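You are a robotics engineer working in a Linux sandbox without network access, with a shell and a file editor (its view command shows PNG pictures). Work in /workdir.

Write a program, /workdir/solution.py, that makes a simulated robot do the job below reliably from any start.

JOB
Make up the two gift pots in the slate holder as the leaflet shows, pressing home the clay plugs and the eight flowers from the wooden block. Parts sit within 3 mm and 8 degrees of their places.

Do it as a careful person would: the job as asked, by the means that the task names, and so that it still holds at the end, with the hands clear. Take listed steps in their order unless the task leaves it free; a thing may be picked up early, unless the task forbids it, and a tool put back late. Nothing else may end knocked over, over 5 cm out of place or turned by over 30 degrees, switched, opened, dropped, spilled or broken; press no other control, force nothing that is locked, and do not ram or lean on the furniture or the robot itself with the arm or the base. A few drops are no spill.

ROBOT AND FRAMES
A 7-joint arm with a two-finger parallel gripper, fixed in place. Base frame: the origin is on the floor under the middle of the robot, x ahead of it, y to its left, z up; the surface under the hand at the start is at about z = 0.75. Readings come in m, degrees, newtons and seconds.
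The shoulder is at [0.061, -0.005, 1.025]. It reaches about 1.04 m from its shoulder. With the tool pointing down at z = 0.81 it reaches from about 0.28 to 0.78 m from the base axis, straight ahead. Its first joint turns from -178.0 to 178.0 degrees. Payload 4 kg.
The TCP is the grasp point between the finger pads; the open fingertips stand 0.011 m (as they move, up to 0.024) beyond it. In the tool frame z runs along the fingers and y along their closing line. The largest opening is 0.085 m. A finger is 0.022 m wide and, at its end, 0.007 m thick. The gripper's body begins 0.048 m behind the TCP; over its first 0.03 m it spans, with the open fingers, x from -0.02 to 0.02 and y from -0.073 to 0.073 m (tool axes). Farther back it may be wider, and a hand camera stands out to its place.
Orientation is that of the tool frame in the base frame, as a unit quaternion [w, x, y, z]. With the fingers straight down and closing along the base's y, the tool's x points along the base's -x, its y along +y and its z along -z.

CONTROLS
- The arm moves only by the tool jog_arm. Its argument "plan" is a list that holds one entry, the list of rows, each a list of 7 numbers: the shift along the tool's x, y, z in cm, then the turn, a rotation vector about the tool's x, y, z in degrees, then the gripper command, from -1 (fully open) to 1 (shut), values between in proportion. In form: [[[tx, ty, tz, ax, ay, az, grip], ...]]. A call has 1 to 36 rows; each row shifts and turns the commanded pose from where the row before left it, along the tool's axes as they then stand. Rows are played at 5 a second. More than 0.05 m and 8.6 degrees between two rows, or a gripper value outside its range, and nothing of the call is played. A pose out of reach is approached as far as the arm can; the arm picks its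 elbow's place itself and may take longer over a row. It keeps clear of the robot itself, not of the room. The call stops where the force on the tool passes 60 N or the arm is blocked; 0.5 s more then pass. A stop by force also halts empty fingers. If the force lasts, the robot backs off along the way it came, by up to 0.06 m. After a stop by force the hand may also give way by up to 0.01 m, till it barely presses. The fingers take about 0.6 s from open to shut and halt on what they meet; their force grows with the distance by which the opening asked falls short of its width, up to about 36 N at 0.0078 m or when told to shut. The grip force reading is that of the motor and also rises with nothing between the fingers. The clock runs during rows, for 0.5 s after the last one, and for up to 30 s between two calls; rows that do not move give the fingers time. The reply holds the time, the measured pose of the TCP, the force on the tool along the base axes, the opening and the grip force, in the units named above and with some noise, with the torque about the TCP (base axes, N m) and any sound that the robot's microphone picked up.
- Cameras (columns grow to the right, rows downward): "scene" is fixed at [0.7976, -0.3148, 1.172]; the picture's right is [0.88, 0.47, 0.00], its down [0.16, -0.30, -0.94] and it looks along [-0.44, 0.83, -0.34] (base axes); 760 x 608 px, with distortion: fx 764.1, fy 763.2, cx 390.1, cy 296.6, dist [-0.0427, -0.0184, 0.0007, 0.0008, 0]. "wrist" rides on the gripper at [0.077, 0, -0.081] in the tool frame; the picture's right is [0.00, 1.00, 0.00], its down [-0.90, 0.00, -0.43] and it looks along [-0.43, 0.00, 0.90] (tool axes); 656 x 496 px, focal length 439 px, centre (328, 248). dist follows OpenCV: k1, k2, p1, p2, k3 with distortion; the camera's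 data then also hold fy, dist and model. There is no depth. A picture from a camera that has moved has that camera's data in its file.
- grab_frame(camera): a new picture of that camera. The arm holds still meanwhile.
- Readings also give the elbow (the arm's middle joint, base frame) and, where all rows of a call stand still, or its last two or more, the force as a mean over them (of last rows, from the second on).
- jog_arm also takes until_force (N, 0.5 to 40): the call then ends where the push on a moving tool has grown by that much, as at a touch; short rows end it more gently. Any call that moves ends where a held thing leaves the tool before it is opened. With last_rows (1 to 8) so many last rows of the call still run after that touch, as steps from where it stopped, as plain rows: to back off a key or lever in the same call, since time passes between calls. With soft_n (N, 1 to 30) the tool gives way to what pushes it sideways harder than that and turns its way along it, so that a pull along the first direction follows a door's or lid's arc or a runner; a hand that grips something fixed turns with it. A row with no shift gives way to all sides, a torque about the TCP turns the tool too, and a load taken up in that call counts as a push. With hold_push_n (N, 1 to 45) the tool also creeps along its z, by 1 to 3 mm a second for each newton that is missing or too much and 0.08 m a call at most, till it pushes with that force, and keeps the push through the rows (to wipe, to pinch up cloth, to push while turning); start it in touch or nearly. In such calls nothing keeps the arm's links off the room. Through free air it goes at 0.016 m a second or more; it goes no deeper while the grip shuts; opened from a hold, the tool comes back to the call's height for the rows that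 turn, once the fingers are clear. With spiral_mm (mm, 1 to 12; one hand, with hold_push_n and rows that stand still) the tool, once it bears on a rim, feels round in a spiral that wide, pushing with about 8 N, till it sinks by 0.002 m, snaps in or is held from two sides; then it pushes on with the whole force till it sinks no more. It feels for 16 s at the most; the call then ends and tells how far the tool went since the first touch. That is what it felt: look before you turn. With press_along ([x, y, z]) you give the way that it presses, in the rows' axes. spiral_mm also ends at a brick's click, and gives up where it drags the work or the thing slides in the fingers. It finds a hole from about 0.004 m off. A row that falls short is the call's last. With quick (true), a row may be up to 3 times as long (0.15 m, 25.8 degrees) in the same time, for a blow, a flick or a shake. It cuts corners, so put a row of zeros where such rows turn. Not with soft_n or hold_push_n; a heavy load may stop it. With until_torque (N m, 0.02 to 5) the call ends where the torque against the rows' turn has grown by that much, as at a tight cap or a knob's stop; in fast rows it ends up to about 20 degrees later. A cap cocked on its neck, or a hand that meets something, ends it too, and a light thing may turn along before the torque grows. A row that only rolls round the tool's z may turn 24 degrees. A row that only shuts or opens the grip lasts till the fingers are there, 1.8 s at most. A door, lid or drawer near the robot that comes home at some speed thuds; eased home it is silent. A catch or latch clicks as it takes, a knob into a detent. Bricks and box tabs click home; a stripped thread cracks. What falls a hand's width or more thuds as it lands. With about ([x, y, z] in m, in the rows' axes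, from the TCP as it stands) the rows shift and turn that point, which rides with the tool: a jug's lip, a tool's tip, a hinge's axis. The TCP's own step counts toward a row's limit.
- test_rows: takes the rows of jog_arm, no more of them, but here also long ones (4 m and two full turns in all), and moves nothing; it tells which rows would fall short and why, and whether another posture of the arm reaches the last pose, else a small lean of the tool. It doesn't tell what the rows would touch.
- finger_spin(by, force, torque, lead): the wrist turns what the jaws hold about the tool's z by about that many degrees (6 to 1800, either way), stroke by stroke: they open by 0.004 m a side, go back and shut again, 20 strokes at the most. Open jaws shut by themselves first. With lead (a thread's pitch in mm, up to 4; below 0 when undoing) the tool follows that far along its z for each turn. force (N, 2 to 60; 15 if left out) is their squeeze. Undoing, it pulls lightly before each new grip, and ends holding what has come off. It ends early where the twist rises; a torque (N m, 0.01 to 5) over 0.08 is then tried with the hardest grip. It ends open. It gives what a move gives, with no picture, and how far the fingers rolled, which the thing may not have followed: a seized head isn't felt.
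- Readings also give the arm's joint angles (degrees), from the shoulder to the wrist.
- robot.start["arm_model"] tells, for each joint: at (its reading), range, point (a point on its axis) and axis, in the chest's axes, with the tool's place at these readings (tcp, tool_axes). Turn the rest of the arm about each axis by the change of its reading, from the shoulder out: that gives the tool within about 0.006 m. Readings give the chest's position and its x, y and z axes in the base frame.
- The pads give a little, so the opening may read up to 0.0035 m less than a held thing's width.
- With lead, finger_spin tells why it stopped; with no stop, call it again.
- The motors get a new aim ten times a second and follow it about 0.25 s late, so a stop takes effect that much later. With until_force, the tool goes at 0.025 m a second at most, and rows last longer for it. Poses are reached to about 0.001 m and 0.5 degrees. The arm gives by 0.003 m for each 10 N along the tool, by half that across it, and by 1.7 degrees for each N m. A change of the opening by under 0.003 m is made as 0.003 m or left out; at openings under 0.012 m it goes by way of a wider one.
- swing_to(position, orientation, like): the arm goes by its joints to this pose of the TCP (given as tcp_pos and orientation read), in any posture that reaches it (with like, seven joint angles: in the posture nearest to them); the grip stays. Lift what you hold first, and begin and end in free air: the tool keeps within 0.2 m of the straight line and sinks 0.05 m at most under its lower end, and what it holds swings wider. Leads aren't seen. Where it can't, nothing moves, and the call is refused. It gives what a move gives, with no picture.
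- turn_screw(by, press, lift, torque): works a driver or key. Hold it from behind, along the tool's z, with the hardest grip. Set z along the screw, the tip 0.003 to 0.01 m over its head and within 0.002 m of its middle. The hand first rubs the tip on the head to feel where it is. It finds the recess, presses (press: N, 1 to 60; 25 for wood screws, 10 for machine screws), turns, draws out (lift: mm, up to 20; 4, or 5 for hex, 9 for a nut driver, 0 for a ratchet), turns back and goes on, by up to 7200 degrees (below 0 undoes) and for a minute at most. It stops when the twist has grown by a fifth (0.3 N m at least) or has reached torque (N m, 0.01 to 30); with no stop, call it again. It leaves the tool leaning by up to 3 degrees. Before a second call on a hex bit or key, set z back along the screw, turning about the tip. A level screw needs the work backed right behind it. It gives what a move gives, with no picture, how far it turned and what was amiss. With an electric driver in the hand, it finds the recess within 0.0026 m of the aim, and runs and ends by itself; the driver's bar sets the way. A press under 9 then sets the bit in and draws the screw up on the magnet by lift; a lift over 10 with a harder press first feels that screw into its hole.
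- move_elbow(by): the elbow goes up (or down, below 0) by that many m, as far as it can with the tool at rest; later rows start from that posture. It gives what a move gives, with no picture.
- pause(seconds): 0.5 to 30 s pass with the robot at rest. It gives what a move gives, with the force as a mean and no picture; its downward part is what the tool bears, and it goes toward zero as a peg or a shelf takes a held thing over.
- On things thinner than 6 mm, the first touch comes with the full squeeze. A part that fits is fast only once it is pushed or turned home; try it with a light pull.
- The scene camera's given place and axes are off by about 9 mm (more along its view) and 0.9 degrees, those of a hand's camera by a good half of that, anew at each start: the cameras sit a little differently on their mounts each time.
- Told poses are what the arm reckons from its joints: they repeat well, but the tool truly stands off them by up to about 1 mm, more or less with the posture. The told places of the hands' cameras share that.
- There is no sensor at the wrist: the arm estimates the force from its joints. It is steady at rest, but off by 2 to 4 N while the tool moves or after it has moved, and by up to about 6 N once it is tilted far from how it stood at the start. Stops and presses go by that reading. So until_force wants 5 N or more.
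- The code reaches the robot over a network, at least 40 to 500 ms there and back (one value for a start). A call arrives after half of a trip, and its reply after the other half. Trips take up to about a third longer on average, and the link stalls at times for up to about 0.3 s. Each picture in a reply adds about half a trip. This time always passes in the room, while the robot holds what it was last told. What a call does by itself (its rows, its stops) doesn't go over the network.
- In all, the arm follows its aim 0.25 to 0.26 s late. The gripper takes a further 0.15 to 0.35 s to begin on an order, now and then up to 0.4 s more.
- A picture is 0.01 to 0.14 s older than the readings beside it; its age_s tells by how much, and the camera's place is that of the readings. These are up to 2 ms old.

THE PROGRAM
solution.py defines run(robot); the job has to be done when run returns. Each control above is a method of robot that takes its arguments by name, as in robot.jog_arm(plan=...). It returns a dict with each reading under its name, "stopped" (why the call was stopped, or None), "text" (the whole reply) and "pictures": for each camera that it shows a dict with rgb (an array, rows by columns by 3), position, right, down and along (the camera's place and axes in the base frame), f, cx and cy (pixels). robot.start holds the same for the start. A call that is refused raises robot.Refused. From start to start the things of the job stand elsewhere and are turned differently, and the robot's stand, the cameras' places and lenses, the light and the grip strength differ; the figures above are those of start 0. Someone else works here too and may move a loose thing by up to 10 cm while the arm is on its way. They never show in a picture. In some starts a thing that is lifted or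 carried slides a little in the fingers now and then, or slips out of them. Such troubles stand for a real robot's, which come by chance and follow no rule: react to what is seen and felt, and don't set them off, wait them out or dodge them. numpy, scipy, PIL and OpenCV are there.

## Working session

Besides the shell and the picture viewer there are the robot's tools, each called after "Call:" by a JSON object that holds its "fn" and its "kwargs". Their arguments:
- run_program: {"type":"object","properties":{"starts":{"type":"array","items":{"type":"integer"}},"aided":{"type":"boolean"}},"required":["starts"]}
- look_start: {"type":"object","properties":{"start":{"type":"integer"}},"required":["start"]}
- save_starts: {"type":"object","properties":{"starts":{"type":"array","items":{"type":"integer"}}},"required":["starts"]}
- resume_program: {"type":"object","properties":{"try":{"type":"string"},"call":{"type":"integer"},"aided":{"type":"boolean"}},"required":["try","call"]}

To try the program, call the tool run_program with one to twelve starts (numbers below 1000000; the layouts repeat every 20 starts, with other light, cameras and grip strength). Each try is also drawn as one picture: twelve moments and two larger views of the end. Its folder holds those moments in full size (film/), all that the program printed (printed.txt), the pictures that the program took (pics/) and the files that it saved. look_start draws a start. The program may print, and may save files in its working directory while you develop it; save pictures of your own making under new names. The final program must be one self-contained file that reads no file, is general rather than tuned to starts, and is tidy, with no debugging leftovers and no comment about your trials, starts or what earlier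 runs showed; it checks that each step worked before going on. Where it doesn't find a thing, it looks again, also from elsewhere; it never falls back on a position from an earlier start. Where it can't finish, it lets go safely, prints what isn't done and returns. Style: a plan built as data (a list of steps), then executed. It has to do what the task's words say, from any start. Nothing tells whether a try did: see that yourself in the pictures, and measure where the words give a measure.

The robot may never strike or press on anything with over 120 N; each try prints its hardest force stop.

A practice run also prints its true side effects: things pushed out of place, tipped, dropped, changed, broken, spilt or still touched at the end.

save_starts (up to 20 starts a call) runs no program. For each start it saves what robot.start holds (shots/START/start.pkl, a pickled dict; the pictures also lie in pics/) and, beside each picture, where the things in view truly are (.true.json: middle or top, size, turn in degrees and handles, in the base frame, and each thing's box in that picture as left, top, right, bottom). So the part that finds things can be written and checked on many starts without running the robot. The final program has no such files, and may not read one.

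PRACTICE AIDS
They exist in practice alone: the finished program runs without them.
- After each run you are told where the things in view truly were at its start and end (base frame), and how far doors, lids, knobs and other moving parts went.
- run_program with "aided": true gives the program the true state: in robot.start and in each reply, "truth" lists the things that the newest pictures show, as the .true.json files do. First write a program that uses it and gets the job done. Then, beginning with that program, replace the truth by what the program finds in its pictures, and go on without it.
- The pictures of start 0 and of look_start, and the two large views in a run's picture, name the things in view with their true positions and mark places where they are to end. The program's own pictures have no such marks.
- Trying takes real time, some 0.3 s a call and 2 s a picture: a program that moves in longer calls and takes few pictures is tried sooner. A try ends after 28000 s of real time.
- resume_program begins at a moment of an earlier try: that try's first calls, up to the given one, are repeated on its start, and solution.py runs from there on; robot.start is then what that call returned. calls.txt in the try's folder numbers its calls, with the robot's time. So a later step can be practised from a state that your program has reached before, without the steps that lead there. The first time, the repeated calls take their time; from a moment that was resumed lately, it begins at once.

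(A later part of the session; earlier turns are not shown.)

```bash
cd /workdir && sed -n 286,325p src/e_job.py && cat src/c_arm.py
```

```text
        room = cdist(spots[:, :2], np.vstack(bench.bodies())[:, :2]).min(axis=1)
        out = norm((spots - SHOULDER)[:, :2], axis=1)
        costs = 4 * norm(spots - arm.at[:3, 3], axis=1) + 60 * np.maximum(0, 0.08 - room) + 20 * np.maximum(0, out - 0.55)
        turns = [pose(rotation=turn("z", heading)) @ over_origin() for heading in HEADINGS]
        options = [(pose(spot) @ T, cost) for spot, cost in zip(spots[room > 0.045], costs[room > 0.045]) for T in turns]
        self.look_from(raised(self.choose(options, OPEN, standoff=0.08), 0.08))
        goal = pose([*middle(part.shape, arm.at @ self.hold)[:2], BOARD_TOP]) @ over_origin()
        arm.move(raised(goal, 0.065))
        arm.feel_toward(raised(goal, -0.004), 6)
        bench.poses[part] = self.let_go()

    def press(self, home, snaps, limit):
        """Push toward the tool pose home in small steps, till there is one more snap than these or the force is at its limit."""
        arm = self.arm
        for _ in range(20):
            if arm.snaps > snaps or arm.push > limit:
                return True
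            if arm.at[2, 3] < home[2, 3] - 0.003:
                break
            arm.move(at_height(home, arm.at[2, 3] - 0.0015))
        return False

    def press_from_above(self, plug, top, limit, without):
        """Press with the shut fingers on the point that top() gives. True if what is there went home."""
        arm = self.arm

        def touches():
            return [(holding(top(), hand_down(heading, tilt), 0, 0), tilt / 4) for heading in HEADINGS for tilt in (0, 10, 20)]

        arm.open_to(0)
        goal, snaps = self.approach(plug, touches, 0, 0.06, without), arm.snaps
        arm.move(raised(goal, 0.01))
        arm.feel_toward(raised(goal, -0.003), 6)
        home = self.press(raised(goal, -0.002), snaps, limit)
        arm.move(raised(goal, 0.06))
        return home

    # ---- pots and plugs

    def put_in(self, part, side):


# ---------------------------------------------------------------- the arm

SHOULDER = np.array([0.06, 0.0, 1.025])
UPPER_ARM, FOREARM, HAND_LENGTH = 0.4208, 0.3143, 0.3095
OPEN = 0.085
HAND_BOXES = [grid(*sides) for sides in (
    [(-0.02, 0.02), (-0.073, 0.073), (-0.1, -0.048)], [(-0.058, 0.04), (-0.04, 0.04), (-0.3, -0.08)],
    [(0.04, 0.1), (-0.025, 0.025), (-0.13, -0.077)], [(0.03, 0.082), (-0.048, 0.048), (-0.17, -0.133)])]


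def fingertip(width):
    """How far the fingers reach beyond the TCP at this opening."""
    return np.sqrt(0.057 ** 2 - (width / 2 - 0.0062) ** 2) - 0.0325


def finger_boxes(width):
    w, tip = width / 2, fingertip(width)
    links = [(0.0115, (w, w + 0.008), (tip - 0.039, tip)), (0.009, (w, w + 0.015), (tip - 0.04, tip - 0.017)),
             (0.016, (w + 0.002, w + 0.022), (-0.055, tip - 0.038)), (0.014, (w, w + 0.036), (-0.06, tip - 0.046))]
    return [grid((-x, x), np.multiply(y, side), z) for x, y, z in links for side in (1, -1)]


def hand_down(heading, tilt=0):
    """Fingers down, the camera looking toward heading; with a tilt it looks more steeply down."""
    return turn("z", heading) @ np.diag([-1.0, 1.0, -1.0]) @ turn("y", tilt)


def holding(point, rotation, width, depth):
    """The tool pose that has this point between the pads, that deep behind the fingertips."""
    return pose(point - rotation[:, 2] * (fingertip(width) - depth), rotation)


def backed(T, distance):
    return T @ pose([0, 0, -distance])


def azimuth(T):
    return bearing(T[:3, 3] - SHOULDER)


def roll_of(T):
    """About the angle of the last joint at this tool pose."""
    return wrap(bearing(T[:3, 1]) + 90 - azimuth(T))


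def within_reach(T):
    wrist = apply(T, [0, 0, -HAND_LENGTH]) - SHOULDER
    d = norm(wrist)
    if not (0.28 < d < 0.722 and norm(wrist[:2]) > 0.15 and norm(T[:2, 3]) > 0.2 and abs(roll_of(T)) < 145):
        return False
    bend = np.degrees(np.arccos((d ** 2 + FOREARM ** 2 - UPPER_ARM ** 2) / (2 * d * FOREARM)))
    return angle(turn(np.cross(UP, wrist), bend) @ wrist, T[:3, 2]) < 110


def drawn_in(T):
    """Pose T, brought level toward the robot as far as it takes to be within reach."""
    inward = unit((SHOULDER - T[:3, 3]) * [1, 1, 0])
    return next(filter(within_reach, (pose(d * inward) @ T for d in np.arange(0, 0.15, 0.01))), T)


def way(start, goal, step):
    """Poses along the straight line to the goal, turning in the sense that the last joint allows."""
    shift = goal[:3, 3] - start[:3, 3]
    swing = roll_of(goal) - roll_of(start) + wrap(azimuth(goal) - azimuth(start))
    lean = Rotation.from_matrix((turn("z", swing) @ start[:3, :3]).T @ goal[:3, :3]).as_rotvec(degrees=True)
    n = int(np.ceil(max(1, norm(shift) / step - 1e-6, (abs(swing) + norm(lean)) / 8)))
    return [pose(start[:3, 3] + s * shift, turn("z", s * swing) @ start[:3, :3] @ turn(lean, s * norm(lean)))
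            for s in np.arange(1, n + 1) / n]


def clearance(T, width, obstacles):
    """The least distance between the hand at pose T and the obstacle points."""
    q = apply(inverse(T), obstacles[norm(obstacles[:, :2] - T[:2, 3], axis=1) < 0.25])
    boxes = finger_boxes(width) + HAND_BOXES
    gaps = [norm(q - np.clip(q, box.min(axis=0), box.max(axis=0)), axis=1).min(initial=1) for box in boxes]
    return min(*gaps, apply(T, np.vstack(boxes[2:]))[:, 2].min() - BOARD_TOP)


class Arm:
    """Moves the tool between poses, works the fingers and takes pictures."""

    def __init__(self, robot):
        self.robot, self.grip, self.mount, self.snaps = robot, -1.0, TOLD_MOUNT, 0
        self.read(robot.start)

    def read(self, reply):
        w, x, y, z = reply["orientation"]
        self.at = pose(reply["tcp_pos"], Rotation.from_quat([x, y, z, w]).as_matrix())
        self.reply, self.width = reply, reply["gripper_width"]
        self.push = reply.get("mean force", reply["wrist_force"])[2]
        self.snaps += "snap" in reply["text"] or "click" in reply["text"]
        debug_reply(self)  #DBG

    def row(self, start, goal):
        S = inverse(start) @ goal
        return np.r_[S[:3, 3] * 100, Rotation.from_matrix(S[:3, :3]).as_rotvec(degrees=True), self.grip].tolist()

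    def move(self, *goals, step=0.035, **options):
        """Go through the goals. False if the arm was stopped or fell short on the way."""
        path = [self.at] + [T for a, b in zip((self.at,) + goals, goals) for T in way(a, b, step)]
        path += [] if options else path[-1:] * 2
        for i in range(0, len(path) - 1, 36):
            leg = path[i:i + 37]
            self.read(self.robot.jog_arm(plan=[list(map(self.row, leg, leg[1:]))], **options))
            if self.reply["stopped"] or not alike(self.at, leg[-1], 0.012):
                return False
        return True

    def met_something(self):
        """Whether the last move was stopped, other than by the arm's keeping clear of the robot."""
        return bool(self.reply["stopped"]) and "robot's body" not in self.reply["stopped"]

    def swing_to(self, goal):
        """Go by the joints to the goal, arriving with the elbow up."""
        x, y, z, w = Rotation.from_matrix(goal[:3, :3]).as_quat().tolist()
        like = [float(azimuth(goal)), 15, 0, 60, 0, 90, float(roll_of(goal))]
        with suppress(self.robot.Refused):
            self.read(self.robot.swing_to(position=goal[:3, 3].tolist(), orientation=[w, x, y, z], like=like))

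    def feel_toward(self, goal, force, step=0.004):
        """Go gently toward the goal, stopping at a touch. Gives the distance that is left."""
        self.move(goal, step=step, until_force=force)
        return norm(self.at[:3, 3] - goal[:3, 3])

    def open_to(self, *widths):
        rows = [[0] * 6 + [float(np.clip(1 - 2 * width / OPEN, -1, 1))] for width in widths]
        self.grip = rows[-1][6]
        self.read(self.robot.jog_arm(plan=[rows + rows[-1:] * 2]))

    def squeeze(self, width, fully):
        """Close in short steps: a flower's head breaks if the fingers come fast or press with their whole force."""
        self.open_to(*(width + 0.0042 - 0.0032 * np.arange(4)), *[0] * fully)

    def picture(self):
        reply = self.robot.grab_frame(camera="wrist")
        debug_picture(self, reply)  #DBG
        return reply["pictures"]["wrist"]

    def look(self):
        view = View(self.picture(), self.mount)
        return view.without([apply(view.tool, box) for box in finger_boxes(self.width)])

    def calibrate(self):
        """Find the camera's true mount, turning the hand till the fingers stand out well."""
        picture = self.robot.start["pictures"]["wrist"]
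        for _ in range(5):
            self.mount, score = true_mount(picture)
            debug("mount", score, self.mount[:3, 3] - TOLD_MOUNT[:3, 3])  #DBG
            if score > 0.6:
                return
            self.move(turned(self.at, self.at[:3, 3], turn("z", -np.sign(roll_of(self.at)) * 40)))
            picture = self.picture()
        raise Setback("the camera does not show the fingers")

    def raise_elbow(self):
        if abs(self.reply["joint angles"][2]) > 40:
            with suppress(self.robot.Refused):
                self.read(self.robot.move_elbow(by=0.2))
```

```bash
cd /workdir && cat src/d_bench.py src/z_debug.py
```

```text
# ---------------------------------------------------------------- what lies where

SURE = 0.55  # the score from which a fit is believed


class Bench:
    """What is known of the things on the table, and how to find them in pictures."""

    def __init__(self):
        self.board, self.grey = None, None
        self.poses = {}  # the holder, the block, pots, plugs, and flowers that have fallen
        self.seated = {}  # pot or plug: side of the holder
        self.rack = {}  # hole of the block: flower
        self.planted = {}  # (plug, hole): flower

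    def shape_of(self, part):
        if part is HOLDER:
            return holder_shape(self.seated.values())
        return POTTED if part.shape is PLUG and part in self.seated else part.shape

    def seat(self, part, side):
        """Where the foot of a pot or plug belongs."""
        return apply(self.poses[HOLDER], SOCKETS[side] + (PLUG_SEAT * UP if part.shape is PLUG else 0))

    def skew(self, plug):
        """By how many degrees a seated plug misses having a hole to the front."""
        return wrap(yaw_of(self.poses[plug]) - yaw_of(self.poses[HOLDER]), 120)

    def in_rack(self, hole):
        block = self.poses[BLOCK]
        return at_height(block, BOARD_TOP if block[2, 3] > BOARD_TOP - BOARD.height / 2 else TABLE_TOP) @ pose(RACK[hole])

    def in_plug(self, plug, hole):
        return pose(apply(self.poses[plug], HOLES[hole]) - PLANTED_DEPTH * UP)

    def standing_flowers(self, without=None):
        return ([(flower, self.in_rack(hole)) for hole, flower in self.rack.items() if hole != without] +
                [(flower, self.in_plug(*place)) for place, flower in self.planted.items() if place != without])

    def has_lost(self, flower):
        return [kind for kind, _ in self.standing_flowers()].count(flower) < FLOWERS[flower]

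    def past_flowers(self, view):
        return view.without([apply(T, hull) for flower, T in self.standing_flowers() for hull in flower.shape.hulls])

    def bodies(self, without=None):
        """Points on each thing."""
        things = [(part, T) for part, T in self.poses.items() if part is not without]
        return [apply(T, part.shape.body) for part, T in things + self.standing_flowers(without)]

    def obstacles(self, without=None):
        """The things, and a funnel round the board beyond which the leaflet and other things stand."""
        x, y, _ = BOARD.size / 2
        behind = [(s, y + 0.02 + h / 2, h) for s, h in grid(span(0.46, 0.02), np.arange(0, 0.28, 0.02))]
        beside = [(side * (x + 0.08 + h / 2), s, h) for side, s, h in grid((1, -1), span(y, 0.02), np.arange(0, 0.15, 0.02))]
        return np.vstack(self.bodies(without) + [apply(self.board, behind + beside)])

    def highest_between(self, a, b):
        points = np.vstack(self.bodies() + [[[*a[:2], BOARD_TOP + PLUG.height]]])
        near = cdist(points[:, :2], np.linspace(a[:2], b[:2], 20)).min(axis=1) < 0.14
        return points[near, 2].max()

    def spots(self, part):
        """A grid over the board and the table round it, each point at the height at which the part would rest there."""
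        points = apply(self.board, grid(span(0.49, 0.005), span(0.24, 0.005), [0]))
        bases = [] if isinstance(part.shape, Slab) else [base for base in (HOLDER, BLOCK) if base in self.poses]
        for slab, T in [(BOARD, self.board)] + [(base.shape, self.poses[base]) for base in bases]:
            over = (np.abs(apply(inverse(T), points)) < slab.size / 2 + 0.003)[:, :2].all(axis=1)
            points[over, 2] = T[2, 3] + slab.height
        if HOLDER in bases and isinstance(part.shape, Lathe):
            points = np.vstack([points] + [self.seat(part, side) for side in SOCKETS])
        return points

    def hue_at(self, points, view):
        """The colours that the view shows at these points, in the terms of a part's colour."""
        log = np.log((sample(view.smooth, view.project(points)) + 4) / (self.grey + 4))
        return np.stack([log.mean(axis=-1), log[..., 0] - log[..., 1], log[..., 2] - log[..., 1]], axis=-1)

    def coloured(self, points, colour, views):
        """For each point the share of the views in which it has this colour."""
        shown = np.array([view.shows(view.project(points)) for view in views])
        leeway = [colour[3]] + 2 * [0.22 + 0.25 * np.hypot(*colour[1:3])]
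        match = np.array([norm((self.hue_at(points, view) - colour[:3]) / leeway, axis=-1) < 1 for view in views])
        return (shown & match).sum(axis=0) / np.maximum(shown.sum(axis=0), 1)

    def has_colour(self, part, T, views):
        """The share of the part at pose T that has its colour. A lying flower must show its stem, too."""
        if part not in FLOWERS:
            return self.coloured(apply(T, part.shape.height * 0.8 * UP) + disc(0.012, 0.006), part.colour, views).mean()
        head = self.coloured(middle(part.shape, T) + disc(0.004, 0.002), part.colour, views).mean()
        stem = self.coloured(apply(T, line([0, 0, 0], (part.waist - 0.015) * UP, 12)[:, :3]), STEM_COLOUR, views).mean()
        return head if tilt_of(T) < 20 else min(head, stem)

    def stem_strays(self, flower, T, view):
        """Whether the stem of a held flower, thought to be at pose T, shows to one side of that."""
        leans, stem = span(14, 1), line(0.003 * UP, (flower.waist - 0.022) * UP, 20)[:, :3]
        points = np.array([apply(turned(T, middle(flower.shape, T), turn(view.tool[:3, 0], lean)), stem) for lean in leans])
        mismatch = norm((self.hue_at(points, view) - STEM_COLOUR[:3]) / [1, 0.15, 0.4], axis=-1)
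        likeness = np.exp(-mismatch ** 2).mean(axis=1)
        debug("strays", likeness[abs(leans) >= 3].max() - likeness[abs(leans) <= 1].max(), leans[likeness.argmax()], likeness.max())  #DBG
        return likeness[abs(leans) >= 3].max() > likeness[abs(leans) <= 1].max() + 0.1

    def find_board(self, views):
        """The board is the plain rectangle. Its y axis is set to point away from the robot."""
        axis, kernel = span(0.7, 0.005), span(0.45, 0.005)
        centre = np.mean([view.camera[:3, 3] for view in views], axis=0) * [1, 1, 0]
        points = centre + grid(axis, axis, [BOARD_TOP])
        rough = np.min([np.where(v.shows(v.project(points)), sample(v.roughness(), v.project(points)), 1) for v in views], axis=0)
        plain = np.float32(rough < np.sort(rough)[int(BOARD.size[:2].prod() / 2 / 0.005 ** 2)]).reshape(len(axis), -1)
        guesses = []
        for yaw in range(0, 180, 3):
            beyond = (np.abs(grid(kernel, kernel, [0]) @ turn("z", yaw)) - BOARD.size / 2)[:, :2].max(axis=1)
            weights = np.float32(beyond < -0.005) - 2 * (np.abs(beyond - 0.01) < 0.015)
            share = cv2.filter2D(plain, -1, weights.reshape(len(kernel), -1))
            guesses.append((at_height(pose(points[share.argmax()], turn("z", yaw)), TABLE_TOP), share.max()))
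        guesses = [best_near(BOARD, T, disc(0.06, 0.004), span(2, 1), views, 2)[0] for T, _ in best(guesses, 4)]
        (T, score), = best([fit(BOARD, T, views, STANDING) for T in guesses], 1)
        debug("board", T[:3, 3], yaw_of(T), score)  #DBG
        if score < 0.3:
            return False
        away = T[:3, 1] @ (T[:3, 3] - SHOULDER) > 0
        self.board = pose([*T[:2, 3], TABLE_TOP], turn("z", yaw_of(T) + (0 if away else 180)))
        top = apply(self.board, grid(span(0.33, 0.01), span(0.15, 0.01), [BOARD.height]))
        self.grey = np.median(np.vstack([sample(v.rgb, v.project(top))[v.shows(v.project(top))] for v in views]), axis=0)
        return True

    def refit_board(self, view):
        self.board = at_height(fit(BOARD, self.board, [view], STANDING, (8, 6, 4, 3, 2))[0], TABLE_TOP)

    def board_edges(self):
        """Points along the foot of the board's edges, each with the direction that leads away from the board."""
        half, edges = BOARD.size / 2, []
        for i, side in ((0, 1), (0, -1), (1, 1), (1, -1)):
            out, along = side * self.board[:3, i], self.board[:3, 1 - i]
            edges += [(self.board[:3, 3] + half[i] * out + s * along, out) for s in span(half[1 - i] - 0.04, 0.03)]
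        return edges

    def find(self, part, views):
        """Search the whole bench for a part, standing or lying."""
        shape, spots, views = self.shape_of(part), self.spots(part), [self.past_flowers(view) for view in views]
        rests = [] if part in FLOWERS else [(np.eye(4), range(0, 180, 5) if isinstance(shape, Slab) else [0])]
        rests += [(shape.resting(part.lies_at), range(0, 360, 3 if part in FLOWERS else 12))] if part.lies_at else []
        fits = []
        for rest, spins in rests:
            likely = spots[self.coloured(spots + middle(shape, rest), part.colour, views) > 0.5]
            tiles, guesses = np.floor(likely[:, :2] / 0.1), []
            for tile in np.unique(tiles, axis=0):
                here = likely[(tiles == tile).all(axis=1)]
                centre = here.mean(axis=0)
                guesses.append(best_near(shape, pose(centre) @ rest, here - centre, spins, views, 2.5, coarse=True))
            fits += [self.closer(part, T, views, 0.006) for T, _ in best(guesses, 8)]
            if any(score > 0.7 for _, score in fits):
                break
        debug("find", part.name, [score for _, score in best(fits, 3)])  #DBG
        return bool(fits) and self.believe(part, *best(fits, 1)[0])

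    def closer(self, part, T, views, reach):
        """The best pose of a part within reach of T, and its score."""
        shape, upright = self.shape_of(part), tilt_of(T) < 20
        if reach:
            spins = [0] if upright and isinstance(shape, Lathe) else span(9, 3)
            T, _ = best_near(shape, T, disc(reach, reach / 6), spins, views, 2, coarse=True)
        T, score = fit(shape, T, views, STANDING if upright or part in FLOWERS else LOOSE, least=0.6 if reach else 0.3)
        if reach and upright and part.shape is PLUG:
            T, _ = best_near(shape, T, disc(0, 1), span(60, 5), views, 1)
            T, score = fit(shape, T, views, STANDING)
        return T, score * (part is HOLDER or part is BLOCK or part in self.seated or self.has_colour(part, T, views) > 0.5)

    def believe(self, part, T, score):
        """Note a part's pose if its score allows. What sits in the holder moves with it."""
        if score < SURE:
            return False
        if part in (HOLDER, BLOCK) and part in self.poses:
            if abs(wrap(yaw_of(T) - yaw_of(self.poses[part]))) > 90:
                T = T @ pose(rotation=turn("z", 180))
            for other in self.seated if part is HOLDER else ():
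                self.poses[other] = T @ inverse(self.poses[HOLDER]) @ self.poses[other]
        self.poses[part] = T
        return True

    def confirm(self, part, view, reach=0.012):
        """Is the part still about where it was? If so its pose is brought up to date."""
        view = self.past_flowers(view)
        T, score = self.closer(part, self.poses[part], [view], 0)
        moved, better = self.closer(part, self.poses[part], [view], reach)
        debug("  direct", score, "searched", better)  #DBG
        if better > score + 0.04:
            T, score = moved, better
        debug_fit(self, part, T, score, view)  #DBG
        return self.believe(part, T, score)

    def turn_to_holes(self, plug, view):
        """See how a plug that is full of flowers is turned, by the holes that show past their heads."""
        view = view.without([apply(T, flower.shape.hulls[0]) for flower, T in self.standing_flowers()])
        self.poses[plug], _ = best_near(MOUTHS, self.poses[plug], disc(0, 1), span(30, 0.5), [view], 1)

    def read_rack(self, view):
        """Note which flower stands in which hole of the block."""
        self.rack = {}
        for hole in range(len(RACK)):
            (flower, share), = best([(f, self.has_colour(f, self.in_rack(hole), [view])) for f in FLOWERS], 1)
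            if share > 0.6:
                self.rack[hole] = flower
        debug("rack", [f.name[:3] for f in self.rack.values()])  #DBG


def best(scored, n):
    return sorted(scored, key=lambda pair: -pair[1])[:n]


import pickle, time
np.set_printoptions(precision=4, suppress=True, linewidth=200)
DBG = dict(calls=0, pics=[], f=None, truth=[], t0=time.time())
def debug(*a):
    if DBG['f'] is None: DBG['f'] = open('debug.txt', 'w', buffering=1)
    def f(x):
        if isinstance(x, (float, np.floating)): return '%.3g' % x
        if isinstance(x, list): return '[' + ' '.join(f(y) for y in x) + ']'
        if isinstance(x, np.ndarray): return str(np.round(x, 4) if np.abs(x).max() < 1.3 else np.round(x, 1))
        return str(x)
    print(DBG['calls'], *[f(x) for x in a], file=DBG['f'])
def debug_reply(arm):
    r = arm.reply
    if r is not arm.robot.start: DBG['calls'] += 1
    extra = [l[:170] for l in r['text'].split('\n') if not l.startswith(('t:', 'tcp_pos', 'orientation', 'wrist_', 'gripper_', 'joint', 'elbow', 'chest', 'mean force', 'truth'))]
    debug('  jog', '%.0f' % r['t'], np.round(arm.at[:3, 3] * 1000, 1), 'F', np.round(r['wrist_force'], 1).tolist(), 'w', arm.width * 1000, 'g', r['gripper_force'], 'J3', r['joint angles'][2], 'J7', r['joint angles'][6], *extra)
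def debug_picture(arm, reply):
    DBG['calls'] += 1; DBG['truth'] = reply.get('truth') or []
    with open('views.pkl', 'ab') as f: pickle.dump((DBG['calls'], arm.mount, arm.width, DBG['truth']), f)
def near_truth(part, c):
    key = {'slate holder': 'slate', 'flower block': 'flower block', 'white pot': 'white gift', 'blue pot': 'blue gift', 'green plug': 'green clay', 'brown plug': 'brown clay'}.get(part.name, 'wired ' + part.name)
    ts = [t for t in DBG['truth'] if t['name'].startswith(key)]
    return min(ts, key=lambda t: norm(c - t['centre'])) if ts else None
def centre(shape, T): return apply(T, [0, 0, shape.height / 2])
def debug_fit(bench, part, T, score, view):
    c = centre(part.shape, T); t = near_truth(part, c)
    debug('fit', part.name, c, 'yaw %.1f tilt %.1f' % (yaw_of(T), tilt_of(T)), 'score', score, *(('err', np.round((c - t['centre']) * 1000, 1).tolist(), wrap(yaw_of(T) - t['yaw'], 60), t['tilt']) if t else ()))
def debug_tip(view, olive, guess, tip, gain):
    debug('tip', guess, tip - guess, 'gain', gain)
def debug_hold(w, H):
    p = w.held; c = centre(p.shape, w.arm.at @ H); t = near_truth(p, c)
    debug('hold', p.name, np.round(H[:3, 3] * 1000, 1).tolist(), 'change', np.round((H[:3, 3] - w.hold[:3, 3]) * 1000, 1).tolist(), angle(H[:3, 2], w.hold[:3, 2]),
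          *(('truth in hand', np.round(apply(inverse(w.arm.at), t['centre']) * 1000, 1).tolist(), 'mine', np.round(centre(p.shape, H) * 1000, 1).tolist(), 'tilt', t['tilt']) if t else ()))

ALL = {p.name: p for p in (HOLDER, BLOCK, WHITE_POT, BLUE_POT, GREEN_PLUG, BROWN_PLUG, *FLOWERS)}
def debug_state(w, name):
    b = w.bench; L = lambda a: None if a is None else np.array(a).tolist()
    S = dict(call=DBG['calls'], step=name, mount=L(w.arm.mount), grip=w.arm.grip, board=L(b.board), grey=L(b.grey), poses={p.name: L(T) for p, T in b.poses.items()},
             seated={p.name: s for p, s in b.seated.items()}, rack={h: f.name for h, f in b.rack.items()}, planted={(p.name, h): f.name for (p, h), f in b.planted.items()},
             held=w.held and w.held.name, hold=L(w.hold))
    with open('states.txt', 'a') as f: print(repr(S), file=f)
def resumed(robot, S):
    w = Worker(robot); b = w.bench; A = lambda a: None if a is None else np.array(a)
    w.arm.mount, w.arm.grip, b.board, b.grey = A(S['mount']), S['grip'], A(S['board']), A(S['grey'])
    b.poses = {ALL[p]: A(T) for p, T in S['poses'].items()}; b.seated = {ALL[p]: s for p, s in S['seated'].items()}
    b.rack = {h: ALL[f] for h, f in S['rack'].items()}; b.planted = {(ALL[p], h): ALL[f] for (p, h), f in S['planted'].items()}
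    w.held, w.hold = ALL.get(S['held']), A(S['hold']); DBG['calls'] = S['call']
    return w, PLAN[[s[0] for s in PLAN].index(S['step']):]
```

```bash
cd /workdir && cat src/a_geometry.py src/b_vision.py
```

```text
"""Make up the two gift pots: pots into the holder, plugs into the pots, flowers into the plugs.

Everything is found with the wrist camera, by fitting the edges of simple models to its pictures.
A pose is a 4 x 4 matrix in the base frame; a part's frame has its origin under its foot, z up its axis.
"""
import copy
from contextlib import suppress
from dataclasses import dataclass

import cv2
import numpy as np
from scipy.spatial.distance import cdist
from scipy.spatial.transform import Rotation


class Setback(Exception):
    """A step did not go as it should; it may be tried again."""


# ---------------------------------------------------------------- geometry

UP = np.array([0.0, 0.0, 1.0])
inverse = np.linalg.inv
norm = np.linalg.norm


def pose(position=(0, 0, 0), rotation=np.eye(3)):
    T = np.eye(4)
    T[:3, :3], T[:3, 3] = rotation, position
    return T


def turn(axis, degrees):
    """Rotation about a vector, or about the axis 'x', 'y' or 'z'."""
    axis = np.eye(3)["xyz".index(axis)] if isinstance(axis, str) else unit(axis)
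    return Rotation.from_rotvec(axis * degrees, degrees=True).as_matrix()


def turned(T, pivot, rotation):
    return pose(pivot, rotation) @ pose(-pivot) @ T


def raised(T, height):
    return pose(height * UP) @ T


def at_height(T, z):
    return raised(T, z - T[2, 3])


def apply(T, points):
    return np.asarray(points) @ T[:3, :3].T + T[:3, 3]


def unit(v):
    return v / (norm(v, axis=-1, keepdims=True) + 1e-12)


def wrap(degrees, period=360):
    return (degrees + period / 2) % period - period / 2


def bearing(v):
    return np.degrees(np.arctan2(v[1], v[0]))


def angle(a, b):
    return np.degrees(np.arccos(np.clip(unit(a) @ unit(b), -1, 1)))


def yaw_of(T):
    return bearing(T[:3, 0])


def tilt_of(T):
    return angle(T[:3, 2], UP)


def alike(S, T, distance):
    """Whether two poses are within this distance and about 4 degrees of each other."""
    return norm(S[:3, 3] - T[:3, 3]) < distance and norm(S[:3, :3] - T[:3, :3]) < 0.1


def aligning(a, b):
    """The least rotation that brings direction a to direction b."""
    return turn(np.cross(a, b), angle(a, b))


def grid(*axes):
    return np.stack(np.meshgrid(*axes, indexing="ij"), axis=-1).reshape(-1, len(axes)).astype(float)


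def span(half, step):
    n = int(round(half / step))
    return np.arange(-n, n + 1) * step


def disc(radius, step):
    points = grid(span(radius, step), span(radius, step), [0])
    return points[norm(points, axis=1) <= 1.01 * radius]


# ---------------------------------------------------------------- shapes
# edges(eye) lists the edge points in sight from eye, each as a position and a tangent.

def circle(centre, radius, n):
    a = np.linspace(0, 2 * np.pi, n, endpoint=False)
    ring = np.c_[np.cos(a), np.sin(a), 0 * a]
    return np.c_[np.add(centre, radius * ring), np.cross(UP, ring)]


def line(a, b, n):
    a, b = np.array(a, float), np.array(b, float)
    return np.c_[a + np.outer((np.arange(n) + 0.5) / n, b - a), np.tile(unit(b - a), (n, 1))]


class Lathe:
    """A round body given by its profile (radius, height), with marks on its top."""

    def __init__(self, profile, rings, sides, marks=()):
        self.profile, self.rings, self.sides, self.marks = np.array(profile), rings, sides, list(marks)
        self.radius, self.height = self.profile.max(axis=0)
        self.body = np.vstack([circle([0, 0, z], r, 16)[:, :3] for r, z in self.profile])
        self.hulls = [self.body]
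        solid = np.zeros((700, 400), np.uint8)
        cv2.fillPoly(solid, [np.round(self.profile * 1e4 + [0, 50]).astype(np.int32)], 1)
        self.solid = cv2.erode(solid, np.ones((7, 7))) > 0

    def outline(self, eye):
        parts = [circle([0, 0, self.profile[i, 1]], self.profile[i, 0], n) for i, n in self.rings]
        for i, n in self.sides:
            (r0, z0), (r1, z1) = self.profile[i:i + 2]
            grazing = (r0 + (r1 - r0) / (z1 - z0) * (eye[2] - z0)) / (norm(eye[:2]) + 1e-9)
            for side in (1, -1) if abs(grazing) < 1 else ():
                a = np.arctan2(eye[1], eye[0]) + side * np.arccos(grazing)
                c, s = np.cos(a), np.sin(a)
                parts.append(line([r0 * c, r0 * s, z0], [r1 * c, r1 * s, z1], n))
        E = np.vstack(parts)
        rays = E[:, None, :3] + unit(eye - E[:, :3])[:, None] * np.arange(0.001, 0.07, 0.002)[:, None]
        r = np.clip(np.hypot(rays[..., 0], rays[..., 1]) * 1e4, 0, 399).astype(int)
        z = np.clip(rays[..., 2] * 1e4 + 50, 0, 699).astype(int)
        return E[~self.solid[z, r].any(axis=1)]

    def edges(self, eye):
        return np.vstack([self.outline(eye)] + (self.marks if eye[2] > self.height + 0.02 else []))

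    def resting(self, tilt):
        """Its pose when it rests at this tilt with its middle over the origin."""
        R = turn("y", tilt)
        return pose([-R[0, 2] * self.height / 2, 0, -(self.profile @ [-abs(R[2, 0]), R[2, 2]]).min()], R)


class Slab:
    """A box, with marks on or over its top."""

    def __init__(self, length, width, height, marks=()):
        self.size, self.height, self.marks = np.array([length, width, height]), height, list(marks)
        self.body = grid(np.linspace(-0.5, 0.5, 18), np.linspace(-0.5, 0.5, 12), [1]) * self.size

    def edges(self, eye):
        x, y, h = self.size * [0.5, 0.5, 1]
        corners = np.array([[-x, -y, h], [x, -y, h], [x, y, h], [-x, y, h]])
        parts = list(self.marks)
        for a, b in zip(corners, np.roll(corners, -1, axis=0)):
            n = int(30 * norm(b - a) / (x + y))
            parts.append(line(a, b, n))
            if np.cross(b - a, UP) @ (eye - a) > 0:
                parts.append(line(a - h * UP, b - h * UP, n // 2))
        return np.vstack(parts)

    outline = edges


class Sprig:
    """A thin stem with a round head; head is the height of the head's middle."""

    def __init__(self, height, head, radius):
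        self.height, self.head, self.radius = height, head, radius
        ball = unit(grid(*[(-1, 0, 1)] * 3)) * [radius, radius, height - head]
        self.body = np.vstack([ball + head * UP, line([0, 0, 0], head * UP, 8)[:, :3]])
        self.hulls = [1.35 * ball + head * UP, grid((-0.0022, 0.0022), (-0.0022, 0.0022), (0, head))]

    def edges(self, eye):
        side, neck = unit(np.cross(UP, eye)), 2 * self.head - self.height
        stem = [line(s * side + 0.002 * UP, s * side + (neck - 0.002) * UP, 24) for s in (0.00125, -0.00125)]
        across = np.array([side, unit(np.cross(eye - self.head * UP, side)), [0, 0, 0]])
        across *= [self.radius, self.radius, self.height - self.head]
        ring = circle([0, 0, 0], 1, 20)
        return np.vstack(stem + [np.c_[ring[:, :3] @ across + self.head * UP, unit(ring[:, 3:] @ across)]])

    outline = edges

    def resting(self, tilt):
        """Its pose when it lies with its head over the origin."""
        R = turn("y", tilt)
        return pose([-R[0, 2] * self.head, 0, 0.001], R)


class Pads:
    """The finger pads of the open gripper, in the tool frame."""

    height = 0

    def edges(self, eye):
        x, w, tip, root = 0.011, 0.04255, 0.0114, -0.0262
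        parts = []
        for s in (1, -1):
            parts += [line([x, s * (w + t), tip - 0.004], [x, s * (w + t), root + 0.001], 24) for t in (0.00133, 0.0064)]
            parts += [line([x, s * (w + 0.0023), root], [x, s * (w + 0.0054), root], 8),
                      line([x - 0.003, s * w, tip], [0.004 - x, s * w, tip], 16),
                      line([-x, s * w, tip - 0.005], [-x, s * w, root + 0.002], 24)]
        return np.vstack(parts)


class Mouths:
    """The rims of a plug's holes."""

    height = 0

    def edges(self, eye):
        return np.vstack([circle(hole, 0.0032, 24) for hole in HOLES.values()])


def middle(shape, T):
    """The middle of a shape at pose T; of a flower, the middle of its head."""
    return apply(T, [0, 0, shape.head if isinstance(shape, Sprig) else shape.height / 2])


# ---------------------------------------------------------------- the parts

TABLE_TOP, BOARD_TOP = 0.75, 0.759
SOCKETS = {"left": np.array([-0.052, 0, 0.01]), "right": np.array([0.052, 0, 0.01])}  # their floors, in the holder
HOLES = {name: turn("z", a) @ [r, 0, 0.0567] for name, r, a in (
    ("front", 0.015, -90), ("back right", 0.015, 30), ("back left", 0.015, 150), ("middle", 0, 0))}  # in a plug
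RACK = grid((-0.03, 0.03), (-0.075, -0.025, 0.025, 0.075), [0.005])  # where the stems end in the block
PLUG_SEAT = 0.0055  # from a pot's foot to the foot of its plug
PLANTED_DEPTH = 0.0145

PADS, MOUTHS = Pads(), Mouths()
BOARD = Slab(0.7, 0.34, 0.009)
POT = Lathe([(0, 0), (0.0182, 0), (0.0275, 0.0395), (0.031, 0.0395), (0.0317, 0.0537), (0.0291, 0.0537),
             (0.0255, 0.0395), (0.0165, 0.003), (0, 0.003)],
            rings=[(1, 30), (3, 40), (4, 48), (5, 48)], sides=[(1, 8), (3, 3)])
PLUG = Lathe([(0, 0), (0.015, 0), (0.0244, 0.033), (0.0244, 0.0567), (0, 0.0567)],
             rings=[(1, 24), (3, 60)], sides=[(1, 7), (2, 5)],
             marks=[circle(hole, r, 12) for hole in HOLES.values() for r in (0.0032, 0.0019)])
POTTED = Lathe([(0, 0.034), (0.031, 0.034), (0.0317, 0.0482), (0.0291, 0.0482), (0.0255, 0.035), (0.0244, 0.035),
                (0.0244, 0.0567), (0, 0.0567)],
               rings=[(2, 48), (3, 48), (6, 60)], sides=[], marks=PLUG.marks)  # a plug with the rim of its pot


def holder_shape(filled=()):
    """The holder: an empty socket shows its edge, a filled one the rim of its pot."""
    return Slab(0.21, 0.084, 0.03, [circle(floor + POT.height * UP, POT.radius, 36) if side in filled else
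                                    circle(floor + 0.0188 * UP, 0.024, 36) for side, floor in SOCKETS.items()])


@dataclass(eq=False)
class Part:
    name: str
    shape: object
    colour: tuple  # against the grey board, as logarithms: brightness, red to green, blue to green; leeway of brightness
    width: float = 0  # the opening of the jaws that hold it
    waist: float = 0  # the height at which it is held
    lies_at: float = 0  # its tilt when it lies on its side


HOLDER = Part("slate holder", holder_shape(), (-0.55, -0.08, 0.08, 0.5))
BLOCK = Part("flower block", Slab(0.104, 0.2, 0.025, [circle(p + 0.02 * UP, 0.0022, 10) for p in RACK]),
             (-0.33, 0.27, -0.4, 0.9))
WHITE_POT = Part("white pot", POT, (-0.1, -0.01, -0.04, 1.3), 0.063, 0.0466, 72)
BLUE_POT = Part("blue pot", POT, (-1.3, -0.69, 0.61, 1.6), 0.063, 0.0466, 72)
GREEN_PLUG = Part("green plug", PLUG, (-0.87, -0.39, -0.63, 1.2), 0.049, 0.05, 74)
BROWN_PLUG = Part("brown plug", PLUG, (-0.8, 0.32, -0.38, 0.9), 0.049, 0.05, 74)
BUNNY_TAIL = Part("bunny tail", Sprig(0.073, 0.0615, 0.007), (-0.68, 0.57, -0.06, 1.2), 0.0133, 0.0615, 85)
STATICE = Part("statice sprig", Sprig(0.068, 0.06, 0.008), (-0.63, 0.35, 0.69, 1.2), 0.0152, 0.06, 84)
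STRAW_FLOWER = Part("straw flower", Sprig(0.101, 0.09, 0.011), (-0.29, 0.2, -1.03, 1.2), 0.0203, 0.09, 84)
COTTON_BOLL = Part("cotton boll", Sprig(0.102, 0.091, 0.011), (0.3, 0.0, -0.06, 0.7), 0.0203, 0.091, 84)
STEM_COLOUR = (-0.8, -0.12, -0.5, 0.75)
FLOWERS = {BUNNY_TAIL: 3, STATICE: 3, STRAW_FLOWER: 1, COTTON_BOLL: 1}  # how many of each there are


# ---------------------------------------------------------------- pictures

TOLD_MOUNT = pose([0.0767, 0, -0.0813], turn("y", -25.59) @ turn("z", 90))  # the wrist camera in the tool frame
STANDING = (0.004, 0.004, 0.002, 0.003, 0.003, 0.1)  # how far a fit may move a pose: x, y, z, and turns about them
LOOSE = (0.004, 0.004, 0.003, 0.08, 0.08, 0.2)


def sample(image, uv):
    flat = np.asarray(uv, np.float32).reshape(-1, 2)
    padded = np.zeros((len(flat) // 1024 * 1024 + 1024, 2), np.float32)
    padded[:len(flat)] = np.clip(flat, -9, 9999)
    values = cv2.remap(image, padded.reshape(-1, 1024, 2), None, cv2.INTER_LINEAR)
    return values.reshape(len(padded), -1)[:len(flat)].reshape(np.shape(uv)[:-1] + image.shape[2:])


class View:
    """A picture of the wrist camera, with the place it was taken from."""

    def __init__(self, picture, mount):
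        told = pose(picture["position"], np.column_stack([picture[k] for k in ("right", "down", "along")]))
        self.tool = told @ inverse(TOLD_MOUNT)
        self.camera = self.tool @ mount
        self.f, self.centre = picture["f"], np.array([picture["cx"], picture["cy"]]) - 0.5
        self.rgb = np.float32(picture["rgb"])
        self.smooth = cv2.GaussianBlur(self.rgb, (0, 0), 1.0)
        self.tone = cv2.GaussianBlur(np.sqrt(self.rgb), (0, 0), 0.7)
        self.clear = np.pad(np.ones(np.array(self.rgb.shape[:2]) - 8, np.uint8), 4)
        self.grains = {}

    def without(self, hulls):
        """The same view, taking no notice of the pixels that each set of points encloses."""
        view = copy.copy(self)
        view.clear, view.grains = self.clear.copy(), {}
        for points in hulls:
            if apply(inverse(self.camera), points)[:, 2].min() > 0.005:
                cv2.fillConvexPoly(view.clear, cv2.convexHull(self.project(points).astype(np.int32)), 0)
        return view

    def project(self, points):
        q = (points - self.camera[:3, 3]) @ self.camera[:3, :3]
        return q[..., :2] / np.maximum(q[..., 2:], 1e-3) * self.f + self.centre

    def ray(self, uv):
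        return self.camera[:3, :3] @ unit(np.r_[uv - self.centre, self.f])

    def shows(self, uv):
        return sample(self.clear, uv) > 0

    def eye(self, T):
        return apply(inverse(T), self.camera[:3, 3])

    def trace(self, edges, T):
        """Edge points of a shape at pose T: their places, their pixels and their normals in the picture."""
        P = apply(T, edges[:, :3])
        uv = self.project(P)
        t = unit(self.project(P + 1e-4 * edges[:, 3:] @ T[:3, :3].T) - uv)
        return P, uv, np.c_[t[:, 1], -t[:, 0]]

    def grain(self, blur):
        """For each pixel the direction of its edge (as a doubled angle), and whether the pixel counts."""
        if blur not in self.grains:
            gx, gy = (cv2.Sobel(self.tone, -1, *d, scale=1 / 8) for d in ((1, 0), (0, 1)))
            xx, yy, xy = (gx * gx).sum(axis=2), (gy * gy).sum(axis=2), (gx * gy).sum(axis=2)
            field = cv2.GaussianBlur(np.dstack([xx - yy, 2 * xy]) / (xx + yy + 0.03)[..., None], (0, 0), blur)
            self.grains[blur] = np.dstack([field * self.clear[..., None], self.clear])
        return self.grains[blur]

    def roughness(self):
        light = cv2.GaussianBlur(self.tone.sum(axis=2), (0, 0), 1.2)
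        slope = np.hypot(cv2.Sobel(light, -1, 1, 0), cv2.Sobel(light, -1, 0, 1)) / (light + 1)
        return cv2.GaussianBlur(np.minimum(slope, 0.1), (0, 0), 4)

    def nearest_edges(self, uv, normals, reach):
        """How many pixels along each normal the next edge lies, and whether there is one."""
        s = np.arange(-reach - 1, reach + 1.01, 0.5)
        cuts = uv[:, None] + s[:, None] * normals[:, None]
        along = normals[:, None, ::-1] * [-1, 1]
        tones = sum(sample(self.tone, cuts + k * along) for k in (-1.5, 0, 1.5)) / 3
        g = norm(tones[:, 2:] - tones[:, :-2], axis=2)
        a, b, c, s = g[:, :-2], g[:, 1:-1], g[:, 2:], s[2:-2]
        merit = np.where((b >= a) & (b >= c) & (b > 0.12), np.minimum(b, 1) * np.exp(-(s / reach) ** 2), 0)
        best = np.arange(len(uv)), merit.argmax(axis=1)
        offset = s[best[1]] + 0.25 * (a - c)[best] / np.minimum((a - 2 * b + c)[best], -1e-6)
        return offset, (merit[best] > 0) & self.shows(uv)


def scores(shape, T, shifts, views, blur, coarse=False, least=0.6):
    """How well the pictures' edges follow the shape's (1 at best), for each shift of pose T.

    The score falls off if less than the share least of the shape is in sight.
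    """
    total, count, whole = 0, 0, 0
    for view in views:
        P, uv, n = view.trace(shape.outline(view.eye(T))[::2] if coarse else shape.edges(view.eye(T)), T)
        weight = 1 / np.exp(-cdist(uv, uv, "sqeuclidean") / 16).sum(axis=1)
        axes = view.camera[:3, :3]
        q = np.float32((P - view.camera[:3, 3]) @ axes) + np.float32(shifts @ axes)[:, None]
        seen = sample(view.grain(blur), q[..., :2] * (view.f / q[..., 2:]) + np.float32(view.centre))
        total += seen[..., 0] @ (weight * (n[:, 0] ** 2 - n[:, 1] ** 2)) + seen[..., 1] @ (weight * 2 * n[:, 0] * n[:, 1])
        count += seen[..., 2] @ weight
        whole = max(whole, weight.sum())
    return total / np.maximum(count, least * whole)


def best_near(shape, T, shifts, spins, views, blur, axis=UP, coarse=False):
    """The best scoring pose among the shifts of T and its spins about the shape's middle."""
    tries = [turned(T, middle(shape, T), turn(axis, spin)) for spin in spins]
    s = np.array([scores(shape, S, shifts, views, blur, coarse) for S in tries])
    i, j = np.unravel_index(s.argmax(), s.shape)
    return pose(shifts[j]) @ tries[i], s.max()


def fit(shape, T, views, slack, reaches=(5, 4, 3, 2, 2), least=0.6):
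    """Draw the shape's edges onto those of the pictures. Gives the pose and its score."""
    slack, moved = np.array(slack), np.zeros(6)
    for reach in reaches:
        J, r = [], []
        for view in views:
            P, uv, n = view.trace(shape.edges(view.eye(T)), T)
            offset, found = view.nearest_edges(uv, n, reach)
            slope = np.stack([((view.project(P + 1e-4 * e) - uv) * n).sum(axis=1) * 1e4 for e in np.eye(3)], axis=1)
            J.append(np.c_[slope, np.cross(P - T[:3, 3], slope)][found] * slack)
            r.append(offset[found])
        J, r, step = np.vstack(J), np.concatenate(r), np.zeros(6)
        for _ in range(8):
            w = 1 / (1 + ((r - J @ step) / max(0.5, reach / 4)) ** 2)
            step = np.linalg.solve(J.T * w @ J + 4 * np.eye(6), J.T @ (w * r) - 4 * moved)
        moved += step
        shift, spin = np.split(step * slack, 2)
        T = pose(T[:3, 3] + shift, Rotation.from_rotvec(spin).as_matrix() @ T[:3, :3])
    return T, scores(shape, T, np.zeros((1, 3)), views, 0.5, least=least)[0]


def true_mount(picture):
    """Where the camera really sits on the hand, from how it sees the open fingers; and the fit's score."""
    view, T = View(picture, TOLD_MOUNT), np.eye(4)
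    view.camera = TOLD_MOUNT
    for half, step, blur in ((0.02, 0.001, 3), (0.001, 0.00025, 1)):
        T, _ = best_near(PADS, T, grid(*[span(half, step)] * 3), [0], [view], blur)
    T, score = fit(PADS, T, [view], [0.01] * 6, (5, 4, 3, 2, 2, 1.5))
    return inverse(T) @ TOLD_MOUNT, score


def lettering(view, holder):
    """How brightly a line of text stands out on the side of the holder that faces its -y."""
    face = apply(holder, grid(span(0.018, 0.001), [-0.042], np.arange(1, 30) / 1000)).reshape(-1, 29, 3)
    light = np.log(sample(view.rgb, view.project(face)).mean(axis=2) + 4)
    return np.median(light[:, 10:20].max(axis=1) - np.maximum(light[:, :10].min(axis=1), light[:, 20:].min(axis=1)))


def stem_tip(view, head, tip):
    """The pixel where a stem ends that is expected to run from head to tip, or None if no stem shows.

    The stem is a thin line that is greener than what lies on both sides of it.
    """
    log = np.log(cv2.GaussianBlur(view.rgb, (0, 0), 0.8) + 4)
    green = log @ np.float32([-0.1, 0.8, -1])
    head, tip = view.project(np.array([head, tip]))
    along = unit(tip - head)
    across, steps = along[::-1] * [-1, 1], np.arange(25, 320)
    offsets = grid(span(8, 2), span(0.3, 0.008))
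    tracks = head + steps[:, None] * along + (offsets[:, :1] + offsets[:, 1:] * steps)[..., None] * across
    ridge = np.mean([sample(green, tracks + k * across) for k in (-1, 0, 1)], axis=0)
    ridge -= np.maximum(*[sample(green, tracks + k * across) for k in (-8, 8)])
    level = 0.15
    for _ in range(2):
        sums = np.cumsum(np.clip(ridge, 0, 4 * level) - level, axis=1)
        gain = sums - np.minimum.accumulate(sums[:, :50], axis=1)[:, np.minimum(np.arange(len(steps)), 49)]
        track, end = np.unravel_index(gain.argmax(), gain.shape)
        level = max(0.05, np.median(ridge[track, max(0, end - 15):end + 1]) / 2)
    debug("tip", tip, tracks[track, end] - tip, "gain", gain.max(), "level", level)  #DBG
    return tracks[track, end] if gain.max() > 10 * level else None
```

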